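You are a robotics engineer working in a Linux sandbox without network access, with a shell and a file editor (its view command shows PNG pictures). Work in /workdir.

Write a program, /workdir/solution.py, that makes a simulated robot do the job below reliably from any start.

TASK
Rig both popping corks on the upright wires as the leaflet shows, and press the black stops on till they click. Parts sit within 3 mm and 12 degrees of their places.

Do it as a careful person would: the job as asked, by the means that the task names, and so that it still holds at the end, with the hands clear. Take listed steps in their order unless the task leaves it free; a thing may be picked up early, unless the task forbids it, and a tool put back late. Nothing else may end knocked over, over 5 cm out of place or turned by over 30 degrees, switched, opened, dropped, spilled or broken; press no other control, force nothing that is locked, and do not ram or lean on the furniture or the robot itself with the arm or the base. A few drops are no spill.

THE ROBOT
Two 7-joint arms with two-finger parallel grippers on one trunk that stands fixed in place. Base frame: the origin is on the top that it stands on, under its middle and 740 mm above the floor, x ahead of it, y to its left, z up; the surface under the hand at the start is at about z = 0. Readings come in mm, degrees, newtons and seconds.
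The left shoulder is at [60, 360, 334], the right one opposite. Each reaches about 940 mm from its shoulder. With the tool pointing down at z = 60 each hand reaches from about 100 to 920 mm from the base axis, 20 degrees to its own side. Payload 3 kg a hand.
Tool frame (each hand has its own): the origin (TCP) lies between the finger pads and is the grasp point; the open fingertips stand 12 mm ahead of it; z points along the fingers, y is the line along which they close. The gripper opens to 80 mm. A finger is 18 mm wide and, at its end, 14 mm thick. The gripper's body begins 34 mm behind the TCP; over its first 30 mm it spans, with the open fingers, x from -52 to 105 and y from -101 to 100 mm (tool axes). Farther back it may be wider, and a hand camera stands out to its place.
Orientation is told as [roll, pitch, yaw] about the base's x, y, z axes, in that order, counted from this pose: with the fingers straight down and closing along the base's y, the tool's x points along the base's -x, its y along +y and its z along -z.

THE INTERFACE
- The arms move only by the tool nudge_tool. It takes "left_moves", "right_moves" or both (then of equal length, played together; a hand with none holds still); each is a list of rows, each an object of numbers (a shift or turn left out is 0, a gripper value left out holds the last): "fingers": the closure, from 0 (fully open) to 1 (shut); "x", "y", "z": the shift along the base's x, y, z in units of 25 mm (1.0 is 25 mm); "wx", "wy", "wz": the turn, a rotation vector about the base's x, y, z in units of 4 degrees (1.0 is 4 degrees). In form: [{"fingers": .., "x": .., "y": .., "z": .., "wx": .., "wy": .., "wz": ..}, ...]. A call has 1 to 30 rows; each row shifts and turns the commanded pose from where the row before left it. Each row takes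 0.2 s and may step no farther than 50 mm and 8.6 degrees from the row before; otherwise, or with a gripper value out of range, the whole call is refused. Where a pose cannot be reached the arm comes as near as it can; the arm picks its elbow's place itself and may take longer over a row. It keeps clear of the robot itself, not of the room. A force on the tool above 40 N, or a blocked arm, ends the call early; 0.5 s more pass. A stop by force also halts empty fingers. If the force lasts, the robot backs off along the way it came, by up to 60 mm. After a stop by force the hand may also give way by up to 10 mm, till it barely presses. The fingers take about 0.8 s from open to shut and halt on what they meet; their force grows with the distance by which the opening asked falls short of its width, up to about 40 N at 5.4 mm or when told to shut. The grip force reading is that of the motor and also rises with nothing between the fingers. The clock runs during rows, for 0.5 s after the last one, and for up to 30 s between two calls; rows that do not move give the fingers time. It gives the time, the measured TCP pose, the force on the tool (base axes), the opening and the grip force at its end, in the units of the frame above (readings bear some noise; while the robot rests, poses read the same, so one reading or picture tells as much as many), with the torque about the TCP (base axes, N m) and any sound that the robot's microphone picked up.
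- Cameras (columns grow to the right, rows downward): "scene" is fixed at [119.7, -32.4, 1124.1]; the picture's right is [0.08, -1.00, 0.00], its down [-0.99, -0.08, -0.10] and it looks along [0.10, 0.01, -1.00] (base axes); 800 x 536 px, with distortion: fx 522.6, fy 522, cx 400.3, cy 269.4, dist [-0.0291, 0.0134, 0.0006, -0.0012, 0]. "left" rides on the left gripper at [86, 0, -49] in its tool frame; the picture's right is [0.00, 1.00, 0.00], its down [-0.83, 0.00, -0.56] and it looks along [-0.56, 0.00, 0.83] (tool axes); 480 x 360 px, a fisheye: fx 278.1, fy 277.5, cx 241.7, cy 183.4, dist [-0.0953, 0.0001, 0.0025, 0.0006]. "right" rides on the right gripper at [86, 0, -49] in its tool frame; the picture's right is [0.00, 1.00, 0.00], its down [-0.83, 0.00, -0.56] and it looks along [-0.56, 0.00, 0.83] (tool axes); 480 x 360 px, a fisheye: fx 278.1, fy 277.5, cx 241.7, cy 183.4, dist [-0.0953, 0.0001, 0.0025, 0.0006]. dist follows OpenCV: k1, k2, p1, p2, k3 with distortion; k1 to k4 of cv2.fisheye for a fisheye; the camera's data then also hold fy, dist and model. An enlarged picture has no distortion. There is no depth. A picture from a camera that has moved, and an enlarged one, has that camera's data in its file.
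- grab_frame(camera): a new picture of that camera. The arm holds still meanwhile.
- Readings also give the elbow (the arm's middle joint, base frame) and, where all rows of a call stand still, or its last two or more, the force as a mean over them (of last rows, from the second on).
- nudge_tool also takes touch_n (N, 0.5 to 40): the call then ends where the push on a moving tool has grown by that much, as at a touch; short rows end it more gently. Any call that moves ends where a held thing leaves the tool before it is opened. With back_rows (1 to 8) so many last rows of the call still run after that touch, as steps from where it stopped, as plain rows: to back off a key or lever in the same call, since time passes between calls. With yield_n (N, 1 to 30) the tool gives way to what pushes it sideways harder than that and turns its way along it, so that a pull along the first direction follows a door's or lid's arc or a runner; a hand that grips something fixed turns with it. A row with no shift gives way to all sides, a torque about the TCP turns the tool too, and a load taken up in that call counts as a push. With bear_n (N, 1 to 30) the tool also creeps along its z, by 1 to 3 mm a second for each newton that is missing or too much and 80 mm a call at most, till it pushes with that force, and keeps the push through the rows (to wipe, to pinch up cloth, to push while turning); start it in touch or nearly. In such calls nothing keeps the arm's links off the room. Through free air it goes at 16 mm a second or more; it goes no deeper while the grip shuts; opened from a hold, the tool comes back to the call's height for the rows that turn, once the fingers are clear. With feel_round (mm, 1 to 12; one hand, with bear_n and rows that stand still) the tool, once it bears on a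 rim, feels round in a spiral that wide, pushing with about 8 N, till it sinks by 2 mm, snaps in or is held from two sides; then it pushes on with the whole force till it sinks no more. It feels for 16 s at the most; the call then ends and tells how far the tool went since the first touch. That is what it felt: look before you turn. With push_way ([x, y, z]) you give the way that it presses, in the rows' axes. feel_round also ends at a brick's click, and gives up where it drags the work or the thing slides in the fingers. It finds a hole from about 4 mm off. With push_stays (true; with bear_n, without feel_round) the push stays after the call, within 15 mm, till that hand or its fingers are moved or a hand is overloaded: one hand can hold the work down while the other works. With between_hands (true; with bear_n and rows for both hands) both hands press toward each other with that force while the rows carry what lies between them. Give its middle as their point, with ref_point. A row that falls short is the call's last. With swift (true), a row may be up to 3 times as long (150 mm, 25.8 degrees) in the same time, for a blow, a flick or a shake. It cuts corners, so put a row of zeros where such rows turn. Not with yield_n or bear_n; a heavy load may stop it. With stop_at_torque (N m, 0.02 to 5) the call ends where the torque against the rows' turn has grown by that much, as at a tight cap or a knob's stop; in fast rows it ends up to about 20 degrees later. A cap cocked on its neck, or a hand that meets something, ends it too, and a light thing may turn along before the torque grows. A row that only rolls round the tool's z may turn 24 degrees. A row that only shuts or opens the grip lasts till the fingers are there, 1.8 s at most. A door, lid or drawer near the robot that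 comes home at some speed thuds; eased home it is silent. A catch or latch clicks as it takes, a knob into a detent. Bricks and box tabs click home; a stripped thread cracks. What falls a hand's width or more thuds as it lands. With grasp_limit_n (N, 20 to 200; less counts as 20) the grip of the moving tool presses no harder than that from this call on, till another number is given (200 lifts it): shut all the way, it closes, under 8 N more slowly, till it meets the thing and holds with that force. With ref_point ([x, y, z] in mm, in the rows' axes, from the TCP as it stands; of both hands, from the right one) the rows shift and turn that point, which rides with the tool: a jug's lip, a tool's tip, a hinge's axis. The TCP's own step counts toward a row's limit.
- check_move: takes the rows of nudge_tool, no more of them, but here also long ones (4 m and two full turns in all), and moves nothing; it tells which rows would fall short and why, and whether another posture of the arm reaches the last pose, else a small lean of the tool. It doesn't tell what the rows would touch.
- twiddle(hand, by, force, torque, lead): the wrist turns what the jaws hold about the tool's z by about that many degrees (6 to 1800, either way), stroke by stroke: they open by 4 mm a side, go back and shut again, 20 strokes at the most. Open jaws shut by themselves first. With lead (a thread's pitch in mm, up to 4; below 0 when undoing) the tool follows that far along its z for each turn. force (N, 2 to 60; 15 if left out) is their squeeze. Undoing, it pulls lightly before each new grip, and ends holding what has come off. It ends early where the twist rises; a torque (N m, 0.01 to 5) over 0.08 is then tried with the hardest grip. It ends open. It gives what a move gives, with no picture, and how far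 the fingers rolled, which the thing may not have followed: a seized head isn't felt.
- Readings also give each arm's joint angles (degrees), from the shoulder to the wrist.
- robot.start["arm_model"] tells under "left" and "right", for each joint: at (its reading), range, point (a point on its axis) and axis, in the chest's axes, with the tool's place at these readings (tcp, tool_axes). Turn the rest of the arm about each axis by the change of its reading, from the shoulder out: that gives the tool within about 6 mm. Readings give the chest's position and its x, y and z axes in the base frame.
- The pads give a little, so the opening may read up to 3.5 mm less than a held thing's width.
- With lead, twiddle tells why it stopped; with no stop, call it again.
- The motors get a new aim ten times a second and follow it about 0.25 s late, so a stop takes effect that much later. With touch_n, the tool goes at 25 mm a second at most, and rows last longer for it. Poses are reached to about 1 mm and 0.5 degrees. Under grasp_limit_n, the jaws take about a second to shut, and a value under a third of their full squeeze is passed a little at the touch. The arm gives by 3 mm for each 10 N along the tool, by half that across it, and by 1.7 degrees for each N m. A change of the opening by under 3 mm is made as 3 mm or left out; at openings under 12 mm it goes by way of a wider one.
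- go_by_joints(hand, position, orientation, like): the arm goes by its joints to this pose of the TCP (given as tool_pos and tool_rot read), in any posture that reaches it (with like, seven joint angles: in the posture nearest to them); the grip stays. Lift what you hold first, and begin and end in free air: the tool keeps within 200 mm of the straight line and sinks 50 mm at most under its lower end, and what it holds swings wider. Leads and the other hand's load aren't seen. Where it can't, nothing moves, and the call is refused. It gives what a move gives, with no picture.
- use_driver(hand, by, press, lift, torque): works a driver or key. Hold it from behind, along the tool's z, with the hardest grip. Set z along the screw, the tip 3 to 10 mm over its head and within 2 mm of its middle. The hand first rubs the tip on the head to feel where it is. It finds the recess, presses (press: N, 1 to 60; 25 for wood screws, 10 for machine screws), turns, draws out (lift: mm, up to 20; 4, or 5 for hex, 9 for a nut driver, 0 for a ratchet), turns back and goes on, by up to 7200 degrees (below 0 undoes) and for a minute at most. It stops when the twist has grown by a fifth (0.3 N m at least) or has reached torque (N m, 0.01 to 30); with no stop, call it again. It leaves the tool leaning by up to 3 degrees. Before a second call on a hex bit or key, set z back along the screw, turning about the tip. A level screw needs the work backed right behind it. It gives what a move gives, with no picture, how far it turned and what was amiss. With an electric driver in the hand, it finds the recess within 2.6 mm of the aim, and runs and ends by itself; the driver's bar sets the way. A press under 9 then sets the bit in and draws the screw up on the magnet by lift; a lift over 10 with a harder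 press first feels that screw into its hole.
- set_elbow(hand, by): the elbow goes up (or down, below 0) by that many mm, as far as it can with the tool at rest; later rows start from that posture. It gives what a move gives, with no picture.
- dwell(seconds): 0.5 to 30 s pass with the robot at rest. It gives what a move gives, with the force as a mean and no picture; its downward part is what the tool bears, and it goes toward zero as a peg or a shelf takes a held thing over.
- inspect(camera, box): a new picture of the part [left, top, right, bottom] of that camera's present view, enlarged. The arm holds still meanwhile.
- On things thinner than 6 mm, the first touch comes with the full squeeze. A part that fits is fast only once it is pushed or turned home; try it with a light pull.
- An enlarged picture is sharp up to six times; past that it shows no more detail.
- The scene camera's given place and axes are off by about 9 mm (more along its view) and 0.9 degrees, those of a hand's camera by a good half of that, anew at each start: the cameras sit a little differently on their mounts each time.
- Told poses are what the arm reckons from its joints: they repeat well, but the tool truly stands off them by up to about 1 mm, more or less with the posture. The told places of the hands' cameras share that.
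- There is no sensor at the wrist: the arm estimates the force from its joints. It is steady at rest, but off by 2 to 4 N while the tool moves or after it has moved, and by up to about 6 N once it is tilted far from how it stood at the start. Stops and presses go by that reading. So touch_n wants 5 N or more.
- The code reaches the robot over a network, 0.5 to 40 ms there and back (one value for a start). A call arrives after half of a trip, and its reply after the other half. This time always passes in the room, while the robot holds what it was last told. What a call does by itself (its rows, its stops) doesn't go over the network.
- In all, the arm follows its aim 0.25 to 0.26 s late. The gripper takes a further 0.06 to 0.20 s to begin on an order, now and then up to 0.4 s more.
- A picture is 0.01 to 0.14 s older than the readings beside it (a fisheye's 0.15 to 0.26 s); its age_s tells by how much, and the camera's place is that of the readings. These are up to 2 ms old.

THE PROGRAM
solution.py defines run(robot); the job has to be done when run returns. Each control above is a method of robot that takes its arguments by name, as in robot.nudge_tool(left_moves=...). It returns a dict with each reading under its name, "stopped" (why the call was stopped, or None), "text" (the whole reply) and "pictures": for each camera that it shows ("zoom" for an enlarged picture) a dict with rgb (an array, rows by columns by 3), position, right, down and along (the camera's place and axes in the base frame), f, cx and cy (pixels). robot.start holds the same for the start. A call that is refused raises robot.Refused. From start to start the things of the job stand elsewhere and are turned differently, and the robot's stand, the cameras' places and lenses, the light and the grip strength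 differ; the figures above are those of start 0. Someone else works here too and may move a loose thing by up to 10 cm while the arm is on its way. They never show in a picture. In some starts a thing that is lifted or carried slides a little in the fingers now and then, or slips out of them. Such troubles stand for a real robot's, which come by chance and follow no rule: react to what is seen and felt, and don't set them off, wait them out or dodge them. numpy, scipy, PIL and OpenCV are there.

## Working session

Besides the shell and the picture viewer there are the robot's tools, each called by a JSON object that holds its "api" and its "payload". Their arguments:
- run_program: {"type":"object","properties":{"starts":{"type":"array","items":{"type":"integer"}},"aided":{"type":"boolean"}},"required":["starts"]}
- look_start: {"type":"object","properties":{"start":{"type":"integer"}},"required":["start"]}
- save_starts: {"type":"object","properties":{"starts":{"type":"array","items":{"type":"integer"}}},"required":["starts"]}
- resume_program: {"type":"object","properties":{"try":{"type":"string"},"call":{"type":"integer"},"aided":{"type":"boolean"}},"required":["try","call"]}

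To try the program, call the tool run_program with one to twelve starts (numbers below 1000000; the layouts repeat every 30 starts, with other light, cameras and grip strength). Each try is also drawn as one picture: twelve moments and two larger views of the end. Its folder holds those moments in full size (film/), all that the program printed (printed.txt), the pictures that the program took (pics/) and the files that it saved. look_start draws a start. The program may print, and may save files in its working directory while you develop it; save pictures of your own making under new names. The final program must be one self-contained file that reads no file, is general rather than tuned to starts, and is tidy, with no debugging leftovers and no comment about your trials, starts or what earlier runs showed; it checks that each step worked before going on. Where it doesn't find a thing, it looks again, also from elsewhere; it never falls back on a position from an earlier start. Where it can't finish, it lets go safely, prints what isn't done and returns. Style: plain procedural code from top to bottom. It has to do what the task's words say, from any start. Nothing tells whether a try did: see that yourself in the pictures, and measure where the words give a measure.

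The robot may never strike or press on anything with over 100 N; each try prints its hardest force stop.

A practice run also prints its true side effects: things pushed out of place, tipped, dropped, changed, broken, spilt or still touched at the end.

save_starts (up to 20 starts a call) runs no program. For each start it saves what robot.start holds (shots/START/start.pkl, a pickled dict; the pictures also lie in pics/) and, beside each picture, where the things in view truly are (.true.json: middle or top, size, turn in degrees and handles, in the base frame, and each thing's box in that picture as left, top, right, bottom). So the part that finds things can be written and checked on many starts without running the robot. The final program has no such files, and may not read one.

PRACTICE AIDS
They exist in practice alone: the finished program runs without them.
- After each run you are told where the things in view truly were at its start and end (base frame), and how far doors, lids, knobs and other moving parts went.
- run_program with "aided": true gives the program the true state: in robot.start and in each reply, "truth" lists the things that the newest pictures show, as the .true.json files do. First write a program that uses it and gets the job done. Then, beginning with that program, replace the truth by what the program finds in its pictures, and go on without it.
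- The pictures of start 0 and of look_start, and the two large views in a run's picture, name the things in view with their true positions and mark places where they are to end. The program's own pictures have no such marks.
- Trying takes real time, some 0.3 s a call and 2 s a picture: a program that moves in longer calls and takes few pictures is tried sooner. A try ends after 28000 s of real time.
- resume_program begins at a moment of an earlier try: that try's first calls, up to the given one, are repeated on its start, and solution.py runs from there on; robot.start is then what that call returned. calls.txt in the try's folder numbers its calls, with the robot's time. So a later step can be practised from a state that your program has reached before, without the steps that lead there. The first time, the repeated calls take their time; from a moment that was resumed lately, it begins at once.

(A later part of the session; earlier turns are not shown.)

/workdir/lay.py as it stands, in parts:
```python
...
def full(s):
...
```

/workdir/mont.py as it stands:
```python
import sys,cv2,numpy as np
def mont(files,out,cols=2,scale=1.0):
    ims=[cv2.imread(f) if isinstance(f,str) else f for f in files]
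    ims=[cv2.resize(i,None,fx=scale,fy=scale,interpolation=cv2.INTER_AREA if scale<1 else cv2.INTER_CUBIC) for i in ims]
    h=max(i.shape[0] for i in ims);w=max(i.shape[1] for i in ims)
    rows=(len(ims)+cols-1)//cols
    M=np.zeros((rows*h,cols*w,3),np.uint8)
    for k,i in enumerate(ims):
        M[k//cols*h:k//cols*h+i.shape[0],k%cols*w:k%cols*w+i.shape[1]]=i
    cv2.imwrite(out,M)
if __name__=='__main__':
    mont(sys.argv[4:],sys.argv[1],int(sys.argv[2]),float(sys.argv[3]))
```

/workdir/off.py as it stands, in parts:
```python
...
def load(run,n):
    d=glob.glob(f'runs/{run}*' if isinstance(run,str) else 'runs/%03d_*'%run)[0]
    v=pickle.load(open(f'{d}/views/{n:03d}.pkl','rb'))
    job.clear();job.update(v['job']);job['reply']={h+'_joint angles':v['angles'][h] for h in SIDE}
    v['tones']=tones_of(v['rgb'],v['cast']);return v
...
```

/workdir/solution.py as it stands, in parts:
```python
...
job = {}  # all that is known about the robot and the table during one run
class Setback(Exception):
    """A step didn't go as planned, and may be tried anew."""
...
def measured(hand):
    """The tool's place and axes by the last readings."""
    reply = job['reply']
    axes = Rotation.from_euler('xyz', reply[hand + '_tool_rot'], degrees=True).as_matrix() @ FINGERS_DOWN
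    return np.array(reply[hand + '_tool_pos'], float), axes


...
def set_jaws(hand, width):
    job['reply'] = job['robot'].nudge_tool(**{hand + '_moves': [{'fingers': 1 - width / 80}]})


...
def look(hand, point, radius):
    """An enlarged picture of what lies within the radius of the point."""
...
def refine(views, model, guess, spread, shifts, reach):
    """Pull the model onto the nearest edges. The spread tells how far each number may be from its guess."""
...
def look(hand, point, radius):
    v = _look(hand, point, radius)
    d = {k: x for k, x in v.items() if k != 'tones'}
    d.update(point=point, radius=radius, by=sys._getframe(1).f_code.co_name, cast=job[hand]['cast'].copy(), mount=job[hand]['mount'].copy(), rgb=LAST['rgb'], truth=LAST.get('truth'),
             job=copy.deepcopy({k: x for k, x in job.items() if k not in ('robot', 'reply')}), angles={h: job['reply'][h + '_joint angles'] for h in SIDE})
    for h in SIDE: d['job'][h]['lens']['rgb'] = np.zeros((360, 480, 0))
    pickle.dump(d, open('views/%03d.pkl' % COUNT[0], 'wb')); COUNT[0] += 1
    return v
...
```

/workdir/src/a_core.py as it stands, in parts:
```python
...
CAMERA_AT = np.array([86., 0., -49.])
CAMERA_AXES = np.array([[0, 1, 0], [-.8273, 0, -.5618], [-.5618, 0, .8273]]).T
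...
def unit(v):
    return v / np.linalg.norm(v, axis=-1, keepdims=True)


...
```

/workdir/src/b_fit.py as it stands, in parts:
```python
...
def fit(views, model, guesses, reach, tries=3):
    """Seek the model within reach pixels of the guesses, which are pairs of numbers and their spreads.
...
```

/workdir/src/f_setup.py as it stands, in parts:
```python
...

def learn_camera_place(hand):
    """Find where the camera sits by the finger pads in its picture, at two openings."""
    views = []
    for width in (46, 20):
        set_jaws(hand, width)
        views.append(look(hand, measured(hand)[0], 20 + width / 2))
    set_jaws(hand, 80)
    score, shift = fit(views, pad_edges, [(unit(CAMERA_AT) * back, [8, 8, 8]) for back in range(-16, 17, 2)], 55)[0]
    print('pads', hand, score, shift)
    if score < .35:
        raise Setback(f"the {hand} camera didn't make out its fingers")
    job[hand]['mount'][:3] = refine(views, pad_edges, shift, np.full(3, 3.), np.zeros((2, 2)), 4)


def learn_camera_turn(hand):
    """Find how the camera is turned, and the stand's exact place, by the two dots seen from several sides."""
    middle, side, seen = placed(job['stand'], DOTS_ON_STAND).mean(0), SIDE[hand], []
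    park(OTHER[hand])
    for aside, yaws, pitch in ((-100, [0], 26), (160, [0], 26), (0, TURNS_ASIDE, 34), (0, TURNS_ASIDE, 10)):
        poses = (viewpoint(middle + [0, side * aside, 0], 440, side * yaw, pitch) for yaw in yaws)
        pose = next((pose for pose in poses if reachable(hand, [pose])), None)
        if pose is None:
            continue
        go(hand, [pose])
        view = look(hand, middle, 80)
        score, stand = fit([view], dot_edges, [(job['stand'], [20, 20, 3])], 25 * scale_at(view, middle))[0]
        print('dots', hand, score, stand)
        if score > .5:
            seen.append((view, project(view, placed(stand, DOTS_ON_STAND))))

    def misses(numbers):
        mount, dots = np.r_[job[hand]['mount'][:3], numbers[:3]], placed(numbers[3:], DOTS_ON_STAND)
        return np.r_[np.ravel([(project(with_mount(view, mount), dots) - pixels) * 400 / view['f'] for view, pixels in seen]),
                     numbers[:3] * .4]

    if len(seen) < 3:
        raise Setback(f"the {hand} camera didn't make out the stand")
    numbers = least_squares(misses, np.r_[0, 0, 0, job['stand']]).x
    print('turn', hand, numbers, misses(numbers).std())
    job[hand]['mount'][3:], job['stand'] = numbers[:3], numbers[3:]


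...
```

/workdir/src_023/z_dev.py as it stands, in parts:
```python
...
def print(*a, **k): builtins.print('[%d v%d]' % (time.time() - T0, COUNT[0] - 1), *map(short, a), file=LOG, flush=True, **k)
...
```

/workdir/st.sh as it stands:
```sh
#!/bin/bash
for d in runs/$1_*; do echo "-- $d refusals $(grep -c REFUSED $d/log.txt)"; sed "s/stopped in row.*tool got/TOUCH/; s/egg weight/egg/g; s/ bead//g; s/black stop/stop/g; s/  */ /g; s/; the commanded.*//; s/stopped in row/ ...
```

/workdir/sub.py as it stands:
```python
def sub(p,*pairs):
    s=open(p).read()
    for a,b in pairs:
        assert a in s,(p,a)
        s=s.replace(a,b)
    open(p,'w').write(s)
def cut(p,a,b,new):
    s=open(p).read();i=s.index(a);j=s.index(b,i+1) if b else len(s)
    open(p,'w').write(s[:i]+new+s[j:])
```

View /workdir/v/x.png

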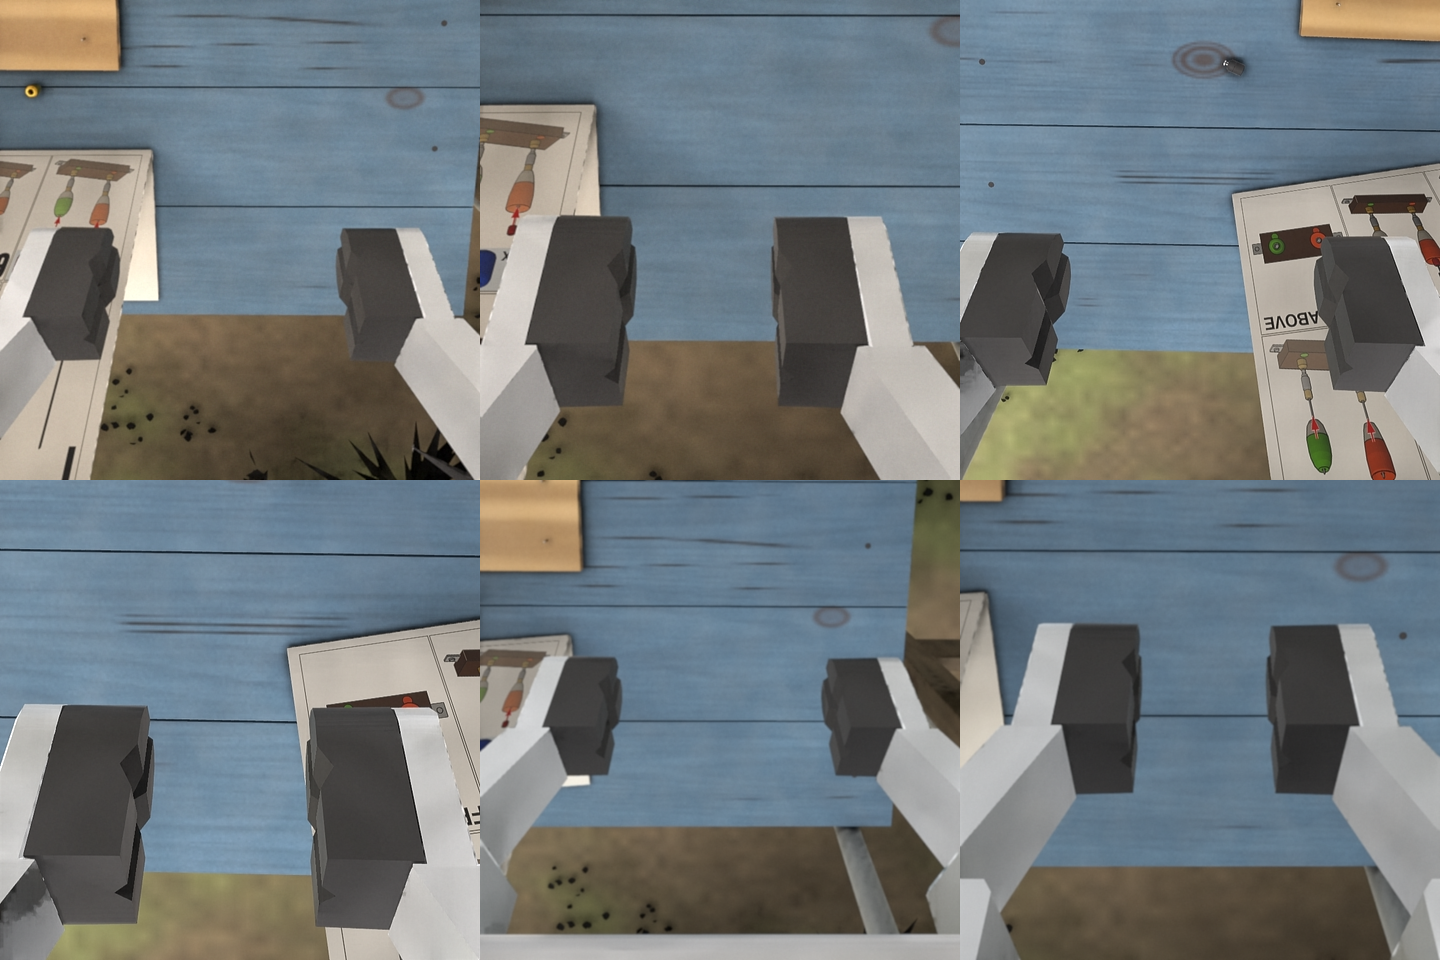

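```bash
cd /workdir; cat > t36.py <<'EOF'
exec(open('off.py').read())
for run,n in (('029_start59',0),('029_start59',2),('029_start62',2),('029_start62',6),('029_start60',0),('029_start61',2)):
    views=[load(run,n),load(run,n+1)];t=time.time()
    G=[(CAMERA_AXES@[a,b,0]+unit(CAMERA_AT)*back,[8,8,8]) for a in (-10,0,10) for b in (-10,0,10) for back in range(-26,27,2)]
    r=fit(views,pad_edges,G,55,tries=6);print(run,n,'%.1fs'%(time.time()-t),[(round(s,2),x.round(1)) for s,x in r[:6]], r[0][1]@CAMERA_AXES)
EOF
OMP_NUM_THREADS=1 python t36.py | sed 's/np.float64//g; s/array//g; s/  */ /g'; cat runs/02[1236]*/log.txt runs/029*/log.txt | grep pads | awk '$5>.6' | sed 's/.*\[//; s/\]//' | python -c "
import sys,numpy as np
a=np.loadtxt(sys.stdin);a=a@np.array([[0, 1, 0], [-.8273, 0, -.5618], [-.5618, 0, .8273]]).T;print(len(a),a.mean(0),a.std(0),a.min(0),a.max(0))"
```

```text
029_start59 0 1.3s [((0.77), ([-0.2, 2.8, 10.7])), ((0.77), ([-0.2, 2.8, 10.7])), ((0.77), ([-0.2, 2.8, 10.7])), ((0.77), ([-0.2, 2.8, 10.7])), ((0.77), ([-0.2, 2.8, 10.7])), ((0.77), ([-0.2, 2.8, 10.7]))] [ 2.82 -5.8 8.95]
029_start59 2 1.3s [((0.77), ([-0.1, 2.8, 10.6])), ((0.77), ([-0.1, 2.8, 10.6])), ((0.77), ([-0.1, 2.8, 10.6])), ((0.77), ([-0.1, 2.8, 10.6])), ((0.77), ([-0.1, 2.8, 10.6])), ((0.77), ([-0.1, 2.8, 10.6]))] [ 2.82 -5.85 8.84]
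029_start62 2 1.3s [((0.48), ([-8.9, 1.7, 17.3])), ((0.48), ([-8.9, 1.7, 17.3])), ((0.48), ([-8.9, 1.7, 17.3])), ((0.48), ([-8.9, 1.7, 17.3])), ((0.48), ([-8.9, 1.7, 17.3])), ((0.48), ([-8.9, 1.7, 17.3]))] [ 1.66 -2.38 19.33]
029_start62 6 1.3s [((0.54), ([-8.9, 1.7, 17.4])), ((0.54), ([-8.9, 1.7, 17.4])), ((0.54), ([-8.9, 1.7, 17.4])), ((0.54), ([-8.9, 1.7, 17.4])), ((0.54), ([-8.9, 1.7, 17.4])), ((0.23), ([ 9.9, 10.9, 5.5]))] [ 1.66 -2.39 19.36]
029_start60 0 1.3s [((0.8), ([-1.5, -0.4, -0.1])), ((0.8), ([-1.5, -0.4, -0.1])), ((0.8), ([-1.5, -0.4, -0.1])), ((0.8), ([-1.5, -0.4, -0.1])), ((0.8), ([-1.5, -0.4, -0.1])), ((0.8), ([-1.5, -0.4, -0.1]))] [-0.37 1.27 0.79]
029_start61 2 1.3s [((0.76), ([-0.8, -1.1, -6.3])), ((0.76), ([-0.8, -1.1, -6.3])), ((0.76), ([-0.8, -1.1, -6.3])), ((0.76), ([-0.8, -1.1, -6.3])), ((0.76), ([-0.8, -1.1, -6.3])), ((0.76), ([-0.8, -1.1, -6.3]))] [-1.13 4.21 -4.78]
79 [ 0.75620253  0.14604397 -0.28626551] [3.55566558 3.45693802 4.99967663] [ -7.09      -7.860668 -12.478781] [10.27      7.092394 11.115283]
```

```bash
cd /workdir; cat > /tmp/e5.py <<'EOF'
from sub import sub, cut
cut('src/f_setup.py',"def learn_camera_place(hand):","def learn_camera_turn",'''def learn_camera_place(hand):
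    """Find where the camera sits by the finger pads in its pictures, at two openings: roughly first, then closely."""
    mount = job[hand]['mount']
    for margin in (32, 20):
        views = []
        for width in (46, 20):
            set_jaws(hand, width)
            views.append(look(hand, measured(hand)[0], margin + width / 2))
        guesses = [(mount[:3] + CAMERA_AXES @ [right, down, 0] + back * unit(CAMERA_AT), [8, 8, 8])
                   for right in (-10, 0, 10) for down in (-10, 0, 10) for back in range(-28, 29, 2)]
        score, shift = fit(views, pad_edges, guesses, 55, tries=6)[0]
        print('pads', hand, score, shift)
        if score < .35:
            raise Setback(f"the {hand} camera didn't make out its fingers")
        mount[:3] = refine(views, pad_edges, shift, np.full(3, 3.), np.zeros((2, 2)), 4)
    set_jaws(hand, 80)


''')
EOF
PYTHONPATH=. python /tmp/e5.py; cat src/*.py > solution.py; python - <<'EOF'
import pickle,glob
last=None
for f in sorted(glob.glob('runs/029_start64/views/*.pkl')):
    v=pickle.load(open(f,'rb'))
    for t in v['truth'] or []:
        if t['name']=='bead peg board':
            c=[round(x) for x in t['centre']]
            if c!=last: print(f[-7:],v['by'],c,t['yaw']);last=c
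            seen=f[-7:]
EOF
grep 'v6[2-7]\]\|v9[4-9]\]\|v10[0-9]\]' runs/029_start64/log.txt | grep 'grasp\|approach\|grip\|hover' | sed 's/  */ /g' | cut -c1-230
```

```text
000.pkl learn_camera_place [384, -272, 9] -89.0
100.pkl see_held [387, -273, 9] -89.0
[295 v64] grasp {[ 476.92 -272.77 61.9 20. 21. ] 0 40.80 54.87 {orange cork [-6.81 -0. 17.74] [ 0.36 0. -0.93] 1.31 True} True 10.05 0.00 1.60 right [0.34 0.12 0.93]} 170.00
[299 v65] hover {orange cork [ 475.94 -272.74 43.48] [0. 0. 1.] 1.17}
[303 v65] approach [-0.84 0.24 0.12] None
[304 v65] grip 38.20 (0.90 -1.10 -1.20)
[504 v96] grasp {[ 461.44 -320.8 25.95 71.29 -25. ] 0 12.90 24.19 {black stop [ 6.74 -0. 7.35] [ 0.91 -0. -0.42] 0.76 True} True 2.44 17.64 20.16 right [0. 0. 1.]} 170.00
[519 v98] grasp {[ 460.56 -322.76 26.21 -104.51 40. ] 2 12.90 25.51 {black stop [-7.03 -0. 6.85] [-0.77 -0. -0.64] 0.77 True} True 4.24 4.88 22.72 right [-0.16 -0.62 0.77]} 110.00
[524 v99] hover {black stop [ 460.52 -324.39 16.41] [-0.36 -0.93 -0. ] 0.85}
[528 v99] approach [-0.48 -0.28 0.99] None
[529 v99] grip 12.00 (-0.50 -1.50 0.50)
[580 v106] grasp {[ 199.28 -338.96 16.02 -6.83 46. ] 2 12.90 24.16 {black stop [-7.57 0. 5.92] [-0.69 -0. -0.72] 0.84 True} True 5.64 7.65 18.65 right [ 0.71 -0.09 0.69]} 110.00
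[583 v107] hover {black stop [ 201.12 -339.95 6.43] [ 0.99 -0.11 0. ] 0.76}
[587 v107] approach [-0.03 -0.06 -0.22] None
[588 v107] grip 12.00 (1.00 1.30 -1.30)
```

{"api": "run_program", "payload": {"starts": [59,62,97,98,99,100,101,102,103,105], "aided": true}}

```text
start 59: the program ran to its end; ended at 774 s after 557 calls; force stops 0; side effects: none; picture: runs/030_start59/film.png
truly, at the start (base frame, mm): egg weight middle [230.0, 143.0, 11.0], turned 14.0 degrees; brass bead middle [178.0, 128.0, 7.0], turned 37.0 degrees; orange popping cork middle [225.0, 33.0, 33.0], turned 126.0 degrees; red bead middle [218.0, -298.0, 7.0], turned -138.0 degrees; egg weight middle [415.0, -56.0, 11.0], turned -168.0 degrees; brass bead middle [475.0, 223.0, 7.0], turned -117.0 degrees; green popping cork middle [315.0, 380.0, 33.0], turned 38.0 degrees; blue bead middle [394.0, 122.0, 6.0], turned -45.0 degrees; line stop middle [182.0, -247.0, 7.0], turned -166.0 degrees; line stop middle [272.0, -22.0, 7.0], turned -121.0 degrees; cork leaflet middle [643.0, 140.0, 133.0], turned -90.0 degrees; cork peg board middle [352.0, 244.0, 9.0], turned -90.0 degrees
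truly, at the end (base frame, mm): egg weight middle [340.0, 91.0, 61.0], turned 59.0 degrees; brass bead middle [340.0, -10.0, 79.0], turned 58.0 degrees; orange popping cork middle [339.0, 90.0, 118.0], turned 122.0 degrees; red bead middle [340.0, 90.0, 158.0], turned -142.0 degrees; egg weight middle [340.0, -10.0, 61.0], turned -165.0 degrees; brass bead middle [341.0, 90.0, 79.0], turned -116.0 degrees; green popping cork middle [339.0, -10.0, 118.0], turned 44.0 degrees; blue bead middle [340.0, -10.0, 158.0], turned 53.0 degrees; line stop middle [340.0, -10.0, 193.0], turned -4.0 degrees; line stop middle [340.0, 90.0, 193.0], turned 102.0 degrees; cork peg board middle [352.0, 244.0, 9.0], turned -90.0 degrees

start 62: the program ran to its end; ended at 778 s after 549 calls; force stops 0; side effects: none; picture: runs/030_start62/film.png
truly, at the start (base frame, mm): egg weight middle [456.0, -82.0, 11.0], turned -60.0 degrees; brass bead middle [449.0, -175.0, 7.0], turned 8.0 degrees; orange popping cork middle [236.0, -201.0, 43.0], turned -34.0 degrees; red bead middle [498.0, -41.0, 7.0], turned -103.0 degrees; egg weight middle [383.0, 180.0, 21.0], turned 109.0 degrees; brass bead middle [305.0, -62.0, 7.0], turned -69.0 degrees; green popping cork middle [350.0, 341.0, 33.0], turned -111.0 degrees; blue bead middle [434.0, 173.0, 17.0], turned -82.0 degrees; line stop middle [291.0, -400.0, 7.0], turned 13.0 degrees; line stop middle [452.0, -418.0, 7.0], turned -114.0 degrees; cork leaflet middle [657.0, -193.0, 133.0], turned -80.0 degrees; bead peg board middle [320.0, -271.0, 9.0], turned -91.0 degrees; cork peg board middle [473.0, 159.0, 9.0], turned -91.0 degrees
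truly, at the end (base frame, mm): egg weight middle [390.0, -110.0, 61.0], turned -49.0 degrees; brass bead middle [391.0, -110.0, 79.0], turned 32.0 degrees; orange popping cork middle [391.0, -10.0, 118.0], turned -39.0 degrees; red bead middle [390.0, -10.0, 158.0], turned 96.0 degrees; egg weight middle [390.0, -10.0, 61.0], turned 108.0 degrees; brass bead middle [390.0, -10.0, 79.0], turned -69.0 degrees; green popping cork middle [390.0, -111.0, 118.0], turned -101.0 degrees; blue bead middle [391.0, -110.0, 158.0], turned -83.0 degrees; line stop middle [390.0, -10.0, 193.0], turned 41.0 degrees; line stop middle [390.0, -110.0, 193.0], turned -45.0 degrees; bead peg board middle [320.0, -271.0, 9.0], turned -91.0 degrees

start 97: the program ran to its end; ended at 641 s after 488 calls; force stops 0; side effects: none; picture: runs/030_start97/film.png
truly, at the start (base frame, mm): egg weight middle [156.0, 96.0, 11.0], turned 97.0 degrees; brass bead middle [165.0, -244.0, 7.0], turned -81.0 degrees; orange popping cork middle [431.0, 15.0, 33.0], turned 80.0 degrees; red bead middle [172.0, -67.0, 7.0], turned -27.0 degrees; egg weight middle [275.0, 151.0, 11.0], turned -55.0 degrees; brass bead middle [215.0, 168.0, 7.0], turned -29.0 degrees; green popping cork middle [389.0, 367.0, 33.0], turned 68.0 degrees; blue bead middle [366.0, 427.0, 7.0], turned -177.0 degrees; line stop middle [202.0, 36.0, 7.0], turned -19.0 degrees; line stop middle [210.0, -299.0, 7.0], turned -43.0 degrees; cork leaflet middle [637.0, 47.0, 133.0], turned -88.0 degrees; cork peg board middle [330.0, 275.0, 9.0], turned -90.0 degrees
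truly, at the end (base frame, mm): egg weight middle [340.0, -10.0, 61.0], turned 102.0 degrees; brass bead middle [340.0, -10.0, 79.0], turned -91.0 degrees; orange popping cork middle [341.0, 91.0, 118.0], turned 85.0 degrees; red bead middle [340.0, 91.0, 158.0], turned -33.0 degrees; egg weight middle [341.0, 90.0, 61.0], turned -155.0 degrees; brass bead middle [340.0, 90.0, 79.0], turned -18.0 degrees; green popping cork middle [340.0, -9.0, 118.0], turned 72.0 degrees; blue bead middle [341.0, -10.0, 158.0], turned -172.0 degrees; line stop middle [340.0, 90.0, 193.0], turned 60.0 degrees; line stop middle [340.0, -10.0, 193.0], turned 179.0 degrees; cork peg board middle [330.0, 275.0, 9.0], turned -90.0 degrees

start 98: the program ran to its end; ended at 945 s after 665 calls; force stops 0; side effects: none; picture: runs/030_start98/film.png
truly, at the start (base frame, mm): brass bead middle [236.0, -189.0, 7.0], turned -13.0 degrees; orange popping cork middle [337.0, -82.0, 33.0], turned -9.0 degrees; red bead middle [199.0, -6.0, 7.0], turned -170.0 degrees; egg weight middle [517.0, 67.0, 11.0], turned -160.0 degrees; brass bead middle [281.0, 13.0, 7.0], turned -92.0 degrees; green popping cork middle [441.0, 76.0, 20.0], turned 22.0 degrees; blue bead middle [431.0, 297.0, 7.0], turned 113.0 degrees; line stop middle [458.0, -100.0, 7.0], turned 61.0 degrees; line stop middle [394.0, -408.0, 17.0], turned -76.0 degrees; cork leaflet middle [653.0, -123.0, 133.0], turned -87.0 degrees; cork peg board middle [380.0, 175.0, 9.0], turned -90.0 degrees
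truly, at the end (base frame, mm): egg weight middle [390.0, -10.0, 61.0], turned -35.0 degrees; brass bead middle [391.0, -110.0, 79.0], turned -5.0 degrees; orange popping cork middle [390.0, -10.0, 118.0], turned -79.0 degrees; red bead middle [390.0, -9.0, 158.0], turned -176.0 degrees; egg weight middle [391.0, -110.0, 61.0], turned -171.0 degrees; brass bead middle [390.0, -11.0, 79.0], turned -88.0 degrees; green popping cork middle [389.0, -110.0, 118.0], turned 168.0 degrees; blue bead middle [391.0, -110.0, 158.0], turned 118.0 degrees; line stop middle [390.0, -10.0, 193.0], turned -40.0 degrees; line stop middle [390.0, -110.0, 193.0], turned -59.0 degrees; bead peg board middle [395.0, -315.0, 9.0], turned -127.0 degrees

start 99: the program ran to its end; ended at 674 s after 498 calls; force stops 0; side effects: none; picture: runs/030_start99/film.png
truly, at the start (base frame, mm): egg weight middle [172.0, 20.0, 11.0], turned 19.0 degrees; brass bead middle [304.0, -31.0, 7.0], turned 77.0 degrees; orange popping cork middle [295.0, -217.0, 43.0], turned 134.0 degrees; red bead middle [503.0, 32.0, 7.0], turned -110.0 degrees; egg weight middle [467.0, 162.0, 11.0], turned -94.0 degrees; brass bead middle [223.0, 62.0, 7.0], turned -134.0 degrees; green popping cork middle [189.0, 192.0, 18.0], turned -125.0 degrees; blue bead middle [306.0, 125.0, 7.0], turned -24.0 degrees; line stop middle [395.0, -152.0, 17.0], turned -32.0 degrees; line stop middle [478.0, 88.0, 7.0], turned -15.0 degrees; cork leaflet middle [655.0, -34.0, 133.0], turned -92.0 degrees; bead peg board middle [381.0, -205.0, 9.0], turned -102.0 degrees; cork peg board middle [343.0, 314.0, 9.0], turned -97.0 degrees
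truly, at the end (base frame, mm): egg weight middle [391.0, -10.0, 61.0], turned 22.0 degrees; brass bead middle [389.0, -10.0, 79.0], turned 85.0 degrees; orange popping cork middle [391.0, 90.0, 118.0], turned 128.0 degrees; red bead middle [390.0, 90.0, 158.0], turned -104.0 degrees; egg weight middle [390.0, 90.0, 61.0], turned -84.0 degrees; brass bead middle [390.0, 90.0, 79.0], turned -130.0 degrees; green popping cork middle [391.0, -10.0, 118.0], turned -75.0 degrees; blue bead middle [390.0, -10.0, 158.0], turned -125.0 degrees; line stop middle [390.0, -10.0, 193.0], turned -83.0 degrees; line stop middle [390.0, 90.0, 193.0], turned 105.0 degrees; cork peg board middle [343.0, 314.0, 9.0], turned -97.0 degrees

start 100: the program ran to its end; ended at 760 s after 554 calls; force stops 0; side effects: none; picture: runs/030_start100/film.png
truly, at the start (base frame, mm): egg weight middle [392.0, -12.0, 11.0], turned 36.0 degrees; brass bead middle [239.0, 16.0, 7.0], turned 51.0 degrees; orange popping cork middle [405.0, -188.0, 33.0], turned -176.0 degrees; red bead middle [424.0, -296.0, 7.0], turned -136.0 degrees; egg weight middle [73.0, 104.0, 11.0], turned -175.0 degrees; brass bead middle [495.0, 170.0, 7.0], turned -117.0 degrees; green popping cork middle [361.0, 92.0, 33.0], turned -177.0 degrees; blue bead middle [196.0, 204.0, 17.0], turned -179.0 degrees; line stop middle [433.0, -83.0, 7.0], turned 157.0 degrees; line stop middle [213.0, -35.0, 7.0], turned 36.0 degrees; cork leaflet middle [572.0, -84.0, 133.0], turned -91.0 degrees
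truly, at the end (base frame, mm): egg weight middle [290.0, -60.0, 61.0], turned 43.0 degrees; brass bead middle [290.0, -60.0, 79.0], turned 45.0 degrees; orange popping cork middle [291.0, 40.0, 118.0], turned 179.0 degrees; red bead middle [290.0, 40.0, 158.0], turned -142.0 degrees; egg weight middle [291.0, 40.0, 61.0], turned -165.0 degrees; brass bead middle [291.0, 40.0, 79.0], turned 153.0 degrees; green popping cork middle [289.0, -60.0, 118.0], turned -171.0 degrees; blue bead middle [290.0, -60.0, 158.0], turned -172.0 degrees; line stop middle [290.0, -60.0, 193.0], turned -60.0 degrees; line stop middle [290.0, 40.0, 193.0], turned 71.0 degrees

start 101: the program ran to its end; ended at 692 s after 521 calls; force stops 0; side effects: none; picture: runs/030_start101/film.png
truly, at the start (base frame, mm): egg weight middle [381.0, 214.0, 21.0], turned -115.0 degrees; brass bead middle [274.0, -114.0, 7.0], turned -129.0 degrees; orange popping cork middle [392.0, -214.0, 43.0], turned 96.0 degrees; red bead middle [267.0, -155.0, 17.0], turned -113.0 degrees; egg weight middle [220.0, -24.0, 11.0], turned -115.0 degrees; brass bead middle [272.0, 195.0, 17.0], turned -144.0 degrees; green popping cork middle [316.0, 424.0, 33.0], turned 101.0 degrees; blue bead middle [383.0, 270.0, 17.0], turned -97.0 degrees; line stop middle [493.0, -89.0, 7.0], turned -142.0 degrees; line stop middle [403.0, 55.0, 7.0], turned 93.0 degrees; cork leaflet middle [635.0, 19.0, 133.0], turned -91.0 degrees; bead peg board middle [313.0, -223.0, 9.0], turned -87.0 degrees
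truly, at the end (base frame, mm): egg weight middle [339.0, 90.0, 61.0], turned -113.0 degrees; brass bead middle [340.0, -9.0, 79.0], turned -143.0 degrees; orange popping cork middle [340.0, 90.0, 118.0], turned 89.0 degrees; red bead middle [340.0, 91.0, 158.0], turned -99.0 degrees; egg weight middle [340.0, -11.0, 61.0], turned -142.0 degrees; brass bead middle [339.0, 89.0, 79.0], turned -131.0 degrees; green popping cork middle [339.0, -10.0, 118.0], turned 105.0 degrees; blue bead middle [340.0, -10.0, 158.0], turned -88.0 degrees; line stop middle [340.0, -10.0, 193.0], turned 15.0 degrees; line stop middle [340.0, 90.0, 193.0], turned 20.0 degrees

start 102: the program ran to its end; ended at 675 s after 491 calls; force stops 0; side effects: none; picture: runs/030_start102/film.png
truly, at the start (base frame, mm): egg weight middle [512.0, 159.0, 11.0], turned -78.0 degrees; brass bead middle [378.0, -257.0, 7.0], turned -171.0 degrees; orange popping cork middle [291.0, -9.0, 33.0], turned -171.0 degrees; red bead middle [265.0, 145.0, 7.0], turned 87.0 degrees; egg weight middle [307.0, 149.0, 11.0], turned -120.0 degrees; brass bead middle [318.0, 78.0, 7.0], turned -111.0 degrees; green popping cork middle [496.0, 54.0, 33.0], turned 27.0 degrees; blue bead middle [256.0, 229.0, 7.0], turned -67.0 degrees; line stop middle [312.0, 191.0, 7.0], turned 109.0 degrees; line stop middle [125.0, -209.0, 7.0], turned 77.0 degrees; cork peg board middle [380.0, 325.0, 9.0], turned -90.0 degrees; cork leaflet middle [682.0, 142.0, 133.0], turned -88.0 degrees; bead peg board middle [380.0, -145.0, 9.0], turned -90.0 degrees
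truly, at the end (base frame, mm): egg weight middle [390.0, 140.0, 61.0], turned -98.0 degrees; brass bead middle [389.0, 40.0, 79.0], turned -169.0 degrees; orange popping cork middle [390.0, 140.0, 118.0], turned -162.0 degrees; red bead middle [390.0, 140.0, 158.0], turned 97.0 degrees; egg weight middle [391.0, 40.0, 61.0], turned -26.0 degrees; brass bead middle [390.0, 140.0, 79.0], turned -138.0 degrees; green popping cork middle [390.0, 41.0, 118.0], turned 31.0 degrees; blue bead middle [390.0, 40.0, 158.0], turned -63.0 degrees; line stop middle [390.0, 140.0, 193.0], turned 61.0 degrees; line stop middle [390.0, 40.0, 193.0], turned -14.0 degrees; cork peg board middle [380.0, 325.0, 9.0], turned -90.0 degrees

start 103: the program ran to its end; ended at 684 s after 507 calls; force stops 0; side effects: none; picture: runs/030_start103/film.png
truly, at the start (base frame, mm): egg weight middle [448.0, 289.0, 7.0], turned 117.0 degrees; brass bead middle [228.0, 22.0, 7.0], turned -77.0 degrees; orange popping cork middle [242.0, -43.0, 33.0], turned -77.0 degrees; red bead middle [235.0, -320.0, 7.0], turned -90.0 degrees; egg weight middle [292.0, 276.0, 21.0], turned 72.0 degrees; brass bead middle [267.0, 14.0, 7.0], turned -171.0 degrees; green popping cork middle [350.0, 184.0, 33.0], turned 102.0 degrees; blue bead middle [454.0, 39.0, 7.0], turned 27.0 degrees; line stop middle [424.0, -79.0, 7.0], turned 59.0 degrees; line stop middle [457.0, -26.0, 7.0], turned -68.0 degrees; cork leaflet middle [638.0, -42.0, 133.0], turned -90.0 degrees; cork peg board middle [317.0, 274.0, 9.0], turned -63.0 degrees
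truly, at the end (base frame, mm): egg weight middle [390.0, 90.0, 61.0], turned -172.0 degrees; brass bead middle [390.0, 90.0, 79.0], turned -126.0 degrees; orange popping cork middle [391.0, 90.0, 118.0], turned -82.0 degrees; red bead middle [390.0, 90.0, 158.0], turned -99.0 degrees; egg weight middle [390.0, -10.0, 61.0], turned 77.0 degrees; brass bead middle [390.0, -10.0, 79.0], turned 164.0 degrees; green popping cork middle [389.0, -10.0, 118.0], turned 54.0 degrees; blue bead middle [391.0, -10.0, 158.0], turned 12.0 degrees; line stop middle [390.0, -10.0, 193.0], turned -108.0 degrees; line stop middle [390.0, 90.0, 193.0], turned 16.0 degrees; cork peg board middle [317.0, 274.0, 9.0], turned -63.0 degrees

start 105: the program ran to its end; ended at 810 s after 597 calls; force stops 0; side effects: none; picture: runs/030_start105/film.png
truly, at the start (base frame, mm): egg weight middle [436.0, 149.0, 11.0], turned 71.0 degrees; orange popping cork middle [480.0, -8.0, 17.0], turned -153.0 degrees; red bead middle [270.0, 66.0, 7.0], turned -51.0 degrees; egg weight middle [519.0, 233.0, 11.0], turned 66.0 degrees; brass bead middle [176.0, 28.0, 7.0], turned 8.0 degrees; green popping cork middle [297.0, 156.0, 33.0], turned 150.0 degrees; blue bead middle [359.0, 425.0, 7.0], turned -82.0 degrees; line stop middle [387.0, -186.0, 17.0], turned 76.0 degrees; line stop middle [290.0, -295.0, 7.0], turned 135.0 degrees; cork peg board middle [380.0, 275.0, 9.0], turned -90.0 degrees; cork leaflet middle [662.0, 4.0, 133.0], turned -96.0 degrees; bead peg board middle [381.0, -157.0, 9.0], turned -100.0 degrees
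truly, at the end (base frame, mm): egg weight middle [389.0, -10.0, 61.0], turned 54.0 degrees; brass bead middle [390.0, -11.0, 79.0], turned 28.0 degrees; orange popping cork middle [390.0, 89.0, 118.0], turned -33.0 degrees; red bead middle [391.0, 90.0, 158.0], turned -40.0 degrees; egg weight middle [390.0, 90.0, 61.0], turned 71.0 degrees; brass bead middle [390.0, 90.0, 79.0], turned 36.0 degrees; green popping cork middle [389.0, -10.0, 118.0], turned 155.0 degrees; blue bead middle [391.0, -10.0, 158.0], turned -83.0 degrees; line stop middle [390.0, 90.0, 193.0], turned -180.0 degrees; line stop middle [390.0, -10.0, 193.0], turned -15.0 degrees; cork peg board middle [380.0, 275.0, 9.0], turned -90.0 degrees
```

```bash
cd /workdir; ./st.sh 030 150; grep -h pads runs/030_start{59,62}/log.txt | cut -c1-70; cat runs/0{26,29,30}*/log.txt | grep ' lower ' | grep -i 'snap\|click' | wc -l;  cat runs/0{26,29,30}*/log.txt | grep -o 'let go.*\|None$\|thud.*\|snap.*' | sort | uniq -c
```

```text
-- runs/030_start100 refusals 0
[549 v110] The stop: it has to be taken anew to reach the wire.
[552 v111] set down [200. -80. 15.58 45. -12. ] 110.00
[687 v127] END 760.20
-- runs/030_start101 refusals 0
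[308 v70] still (0.04 [-10.25 16.08 150.06]) slid (1.13 [-10.63 14.51 150.67]) SLID
[511 v101] The stop: it has to be taken anew to reach the wire.
[517 v101] set down [440. 160. 16.56 -90. -25. ] 110.00
[638 v117] END 692.50
-- runs/030_start102 refusals 0
[631 v114] END 675.30
-- runs/030_start103 refusals 0
   miss [600 v113] lower [ 0.28 -0.65 188.66] True (-0.60 -1.10 1.70) None
[624 v115] END 683.80
-- runs/030_start105 refusals 1
[312 v69] The orange cork: it has to be taken anew to reach the wire.
[314 v69] set down [200. 120. 20.66 180. 30. ] 330.00
[429 v80] The green cork: it slipped out of the fingers.
[733 v138] END 810.00
-- runs/030_start59 refusals 0
[513 v103] The stop: it has to be taken anew to reach the wire.
[518 v104] set down [274. -19.2 15.95 59.06 -25. ] 15.95
[616 v116] The stop: it has to be taken anew to reach the wire.
[620 v117] set down [240. 0. 15.69 0. -12. ] 110.00
[704 v125] END 774.30
-- runs/030_start62 refusals 1
[398 v84] The red: as the arm stands now, it would touch something.
[544 v104] The stop: it has to be taken anew to reach the wire.
[547 v105] set down [280. 0. 16.5 135. 21. ] 250.00
[704 v121] END 777.90
-- runs/030_start97 refusals 1
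[305 v70] still (-0.14 [-10.03 16.69 150.72]) slid (0.77 [-10.83 14.55 150.94]) SLID
   miss [527 v105] lower [ -0.39 -0.57 183.23] True (-2.20 -0.40 1.90) None
[588 v114] END 640.90
-- runs/030_start98 refusals 0
[174 v46] The egg: it slipped out of the fingers.
[314 v80] still (0.15 [ -1.77 8.54 166.12]) slid (1.34 [ -1.65 14.75 158.68]) SLID
[407 v96] still (0.53 [ -5.17 18.44 167.79]) slid (0.89 [ -4.06 16.89 166.19]) SLID
[467 v104] The green cork: it has to be taken anew to reach the wire.
[489 v105] set down [ 240. -120. 21.04 -45. -12. ] 250.00
[531 v109] The green cork: it has to be taken anew to reach the wire.
[538 v110] set down [ 240. -120. 19.44 0. 21. ] 110.00
[718 v137] The stop: it has to be taken anew to reach the wire.
[720 v137] set down [280. 0. 15.71 135. 21. ] 250.00
[815 v148] approach [-0.75 0.09 -0.61] TOUCH
[854 v153] END 944.60
-- runs/030_start99 refusals 0
   miss [528 v105] lower [ 1.88 -1.78 191. ] True (2.10 -3.20 2.40) None
[614 v115] END 673.60
[8 v1] pads left 0.78 [-0.16  2.85 10.62]
[14 v3] pads left 0.78 [-0.15  2.84 10.63]
[19 v5] pads right 0.78 [-7.75 -2.96  7.29]
[23 v7] pads right 0.78 [-7.81 -2.97  7.32]
[8 v1] pads left 0.81 [-1.81 -3.42  5.31]
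[15 v3] pads left 0.79 [-1.83 -3.44  5.36]
[21 v5] pads right 0.56 [-8.94  1.68 17.33]
[26 v7] pads right 0.59 [-9.03  1.69 17.36]
47
    514 None
    157 let go None
     96 let go thud
     47 snap
```

```bash
cd /workdir && ls && wc -l src/*.py solution.py && cat src/z_dev.py && grep -nE "^\s*print\(" src/[a-g]*.py
```

```text
body.py
c1.py
dv.py
k1.py
lay.py
lg.sh
mont.py
off.py
old
pics
res.sh
runs
shots
solution.py
src
src_023
st.sh
start0
sub.py
sv.py
t1.py
t10.py
t11.py
t12.py
t13.py
t14.py
t15.py
t16.py
t17.py
t18.py
t19.py
t2.py
t20.py
t21.py
t22.py
t23.py
t24.py
t25.py
t26.py
t27.py
t28.py
t29.py
t3.py
t30.py
t31.py
t32.py
t33.py
t34.py
t35.py
t36.py
t37.py
t38.py
t39.py
t4.py
t40.py
t41.py
t5.py
t6.py
t7.py
t8.py
t9.py
tab.py
v
x1.py
x2.py
xlib.py
   213 src/a_core.py
   107 src/b_fit.py
   148 src/c_things.py
   212 src/d_see.py
   304 src/e_plan.py
   236 src/f_setup.py
   331 src/g_act.py
    50 src/z_dev.py
  1601 solution.py
  3202 total


import pickle, time, builtins, sys, os, traceback, copy
np.set_printoptions(suppress=True, precision=2, linewidth=200)
LOG = open('log.txt', 'w'); T0 = time.time(); COUNT = [0]
def short(a):
    if isinstance(a, float): return '%.2f' % a
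    if isinstance(a, dict): return '{' + ' '.join(short(v) for k, v in a.items()) + '}'
    if isinstance(a, (tuple, list)): return '(' + ' '.join(map(short, a)) + ')'
    return str(a)
def print(*a, **k): builtins.print('[%d v%d]' % (time.time() - T0, COUNT[0] - 1), *map(short, a), file=LOG, flush=True, **k)
_look = look
os.makedirs('views', exist_ok=True)
def look(hand, point, radius):
    v = _look(hand, point, radius)
    d = {k: x for k, x in v.items() if k != 'tones'}
    d.update(point=point, radius=radius, by=sys._getframe(1).f_code.co_name, cast=job[hand]['cast'].copy(), mount=job[hand]['mount'].copy(), rgb=LAST['rgb'], truth=LAST.get('truth'),
             job=copy.deepcopy({k: x for k, x in job.items() if k not in ('robot', 'reply')}), angles={h: job['reply'][h + '_joint angles'] for h in SIDE})
    for h in SIDE: d['job'][h]['lens']['rgb'] = np.zeros((360, 480, 0))
    pickle.dump(d, open('views/%03d.pkl' % COUNT[0], 'wb')); COUNT[0] += 1
    return v
LAST = {}
_tones_of = tones_of
def tones_of(rgb, cast):
    LAST['rgb'] = rgb; return _tones_of(rgb, cast)
_run = run
class Spy:
    def __init__(self, robot): self.r = robot
    def __getattr__(self, name):
        f = getattr(self.r, name)
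        if name == 'check_move':
            def c(**k):
                r = f(**k)
                if 'would fall short' in r['text'] and sys._getframe(2).f_code.co_name != 'survey': print('REFUSED', sys._getframe(2).f_code.co_name, len(list(k.values())[0]), r['text'][:230].replace('\n', ' '))
                return r
            return c
        if name == 'nudge_tool':
            def n(**k):
                r = f(**k)
                if r['stopped'] and 'as much as was asked' not in r['stopped']: print('STOPPED', sys._getframe(2).f_code.co_name, sys._getframe(3).f_code.co_name, r['stopped'][:110], r['left_tool_pos' if 'left_moves' in k else 'right_tool_pos'])
                return r
            return n
        if name != 'inspect': return f
        def g(**k):
            r = f(**k); LAST['truth'] = r.get('truth'); return r
        return g
def run(robot):
    try: _run(Spy(robot))
    except Exception: print(traceback.format_exc())
    print('END', job['reply']['clock'])
src/f_setup.py:127:        print('pads', hand, score, shift)
src/f_setup.py:146:        print('dots', hand, score, stand)
src/f_setup.py:158:    print('turn', hand, numbers, misses(numbers).std())
src/f_setup.py:201:            print('stand?', score, stand)
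src/f_setup.py:235:            print(f'Looking around: {trouble}.')
src/g_act.py:24:        print('glance', hand, part, seen)
src/g_act.py:59:    print('hover', seen)
src/g_act.py:87:    print('grasp', grasp, way[1][2])
src/g_act.py:94:    print('approach', place - grasp['pose'][:3], job['reply']['stopped'])
src/g_act.py:97:        print('grip', grip_width(hand), job['reply'][hand + '_force'])
src/g_act.py:138:    print('held', before, 'still', still, 'slid', slid, 'SLID' * bool(slid[0] > still[0] + .3))
src/g_act.py:148:    print('let go', job['reply'].get('heard'))
src/g_act.py:158:    print('set down', way[-1], way[1][2])
src/g_act.py:183:    print('wire', score, seen - wire['foot'], job[hand]['wire_offset'])
src/g_act.py:207:    print('lower', job['grasp'] and foot_of(carried(*measured(hand), job['grasp']['held'])) - wire['foot'], bool(job['reply']['stopped']), job['reply'][hand + '_force'], job['reply'].get('heard'))
src/g_act.py:244:    print('way', yaw, upright_pitch(planned), way[0][2])
src/g_act.py:272:        print('sits', kind, seen['score'], seen['middle'] - due['middle'])
src/g_act.py:302:            print(f'The {kind}: {trouble}.')
src/g_act.py:314:        print(f"The hands couldn't be taken clear: {trouble}.")
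src/g_act.py:317:        print(f'The wire by the {dot} dot', f"still lacks: {', '.join(kinds[done:])}." if kinds[done:] else 'is rigged.')
src/g_act.py:324:        print(job['stand'], job['leaflet'], job['boards'], *job['parts'], sep='\n')
src/g_act.py:327:                print('=====', kind)
src/g_act.py:330:        print(f'Giving up: {trouble}.')
```

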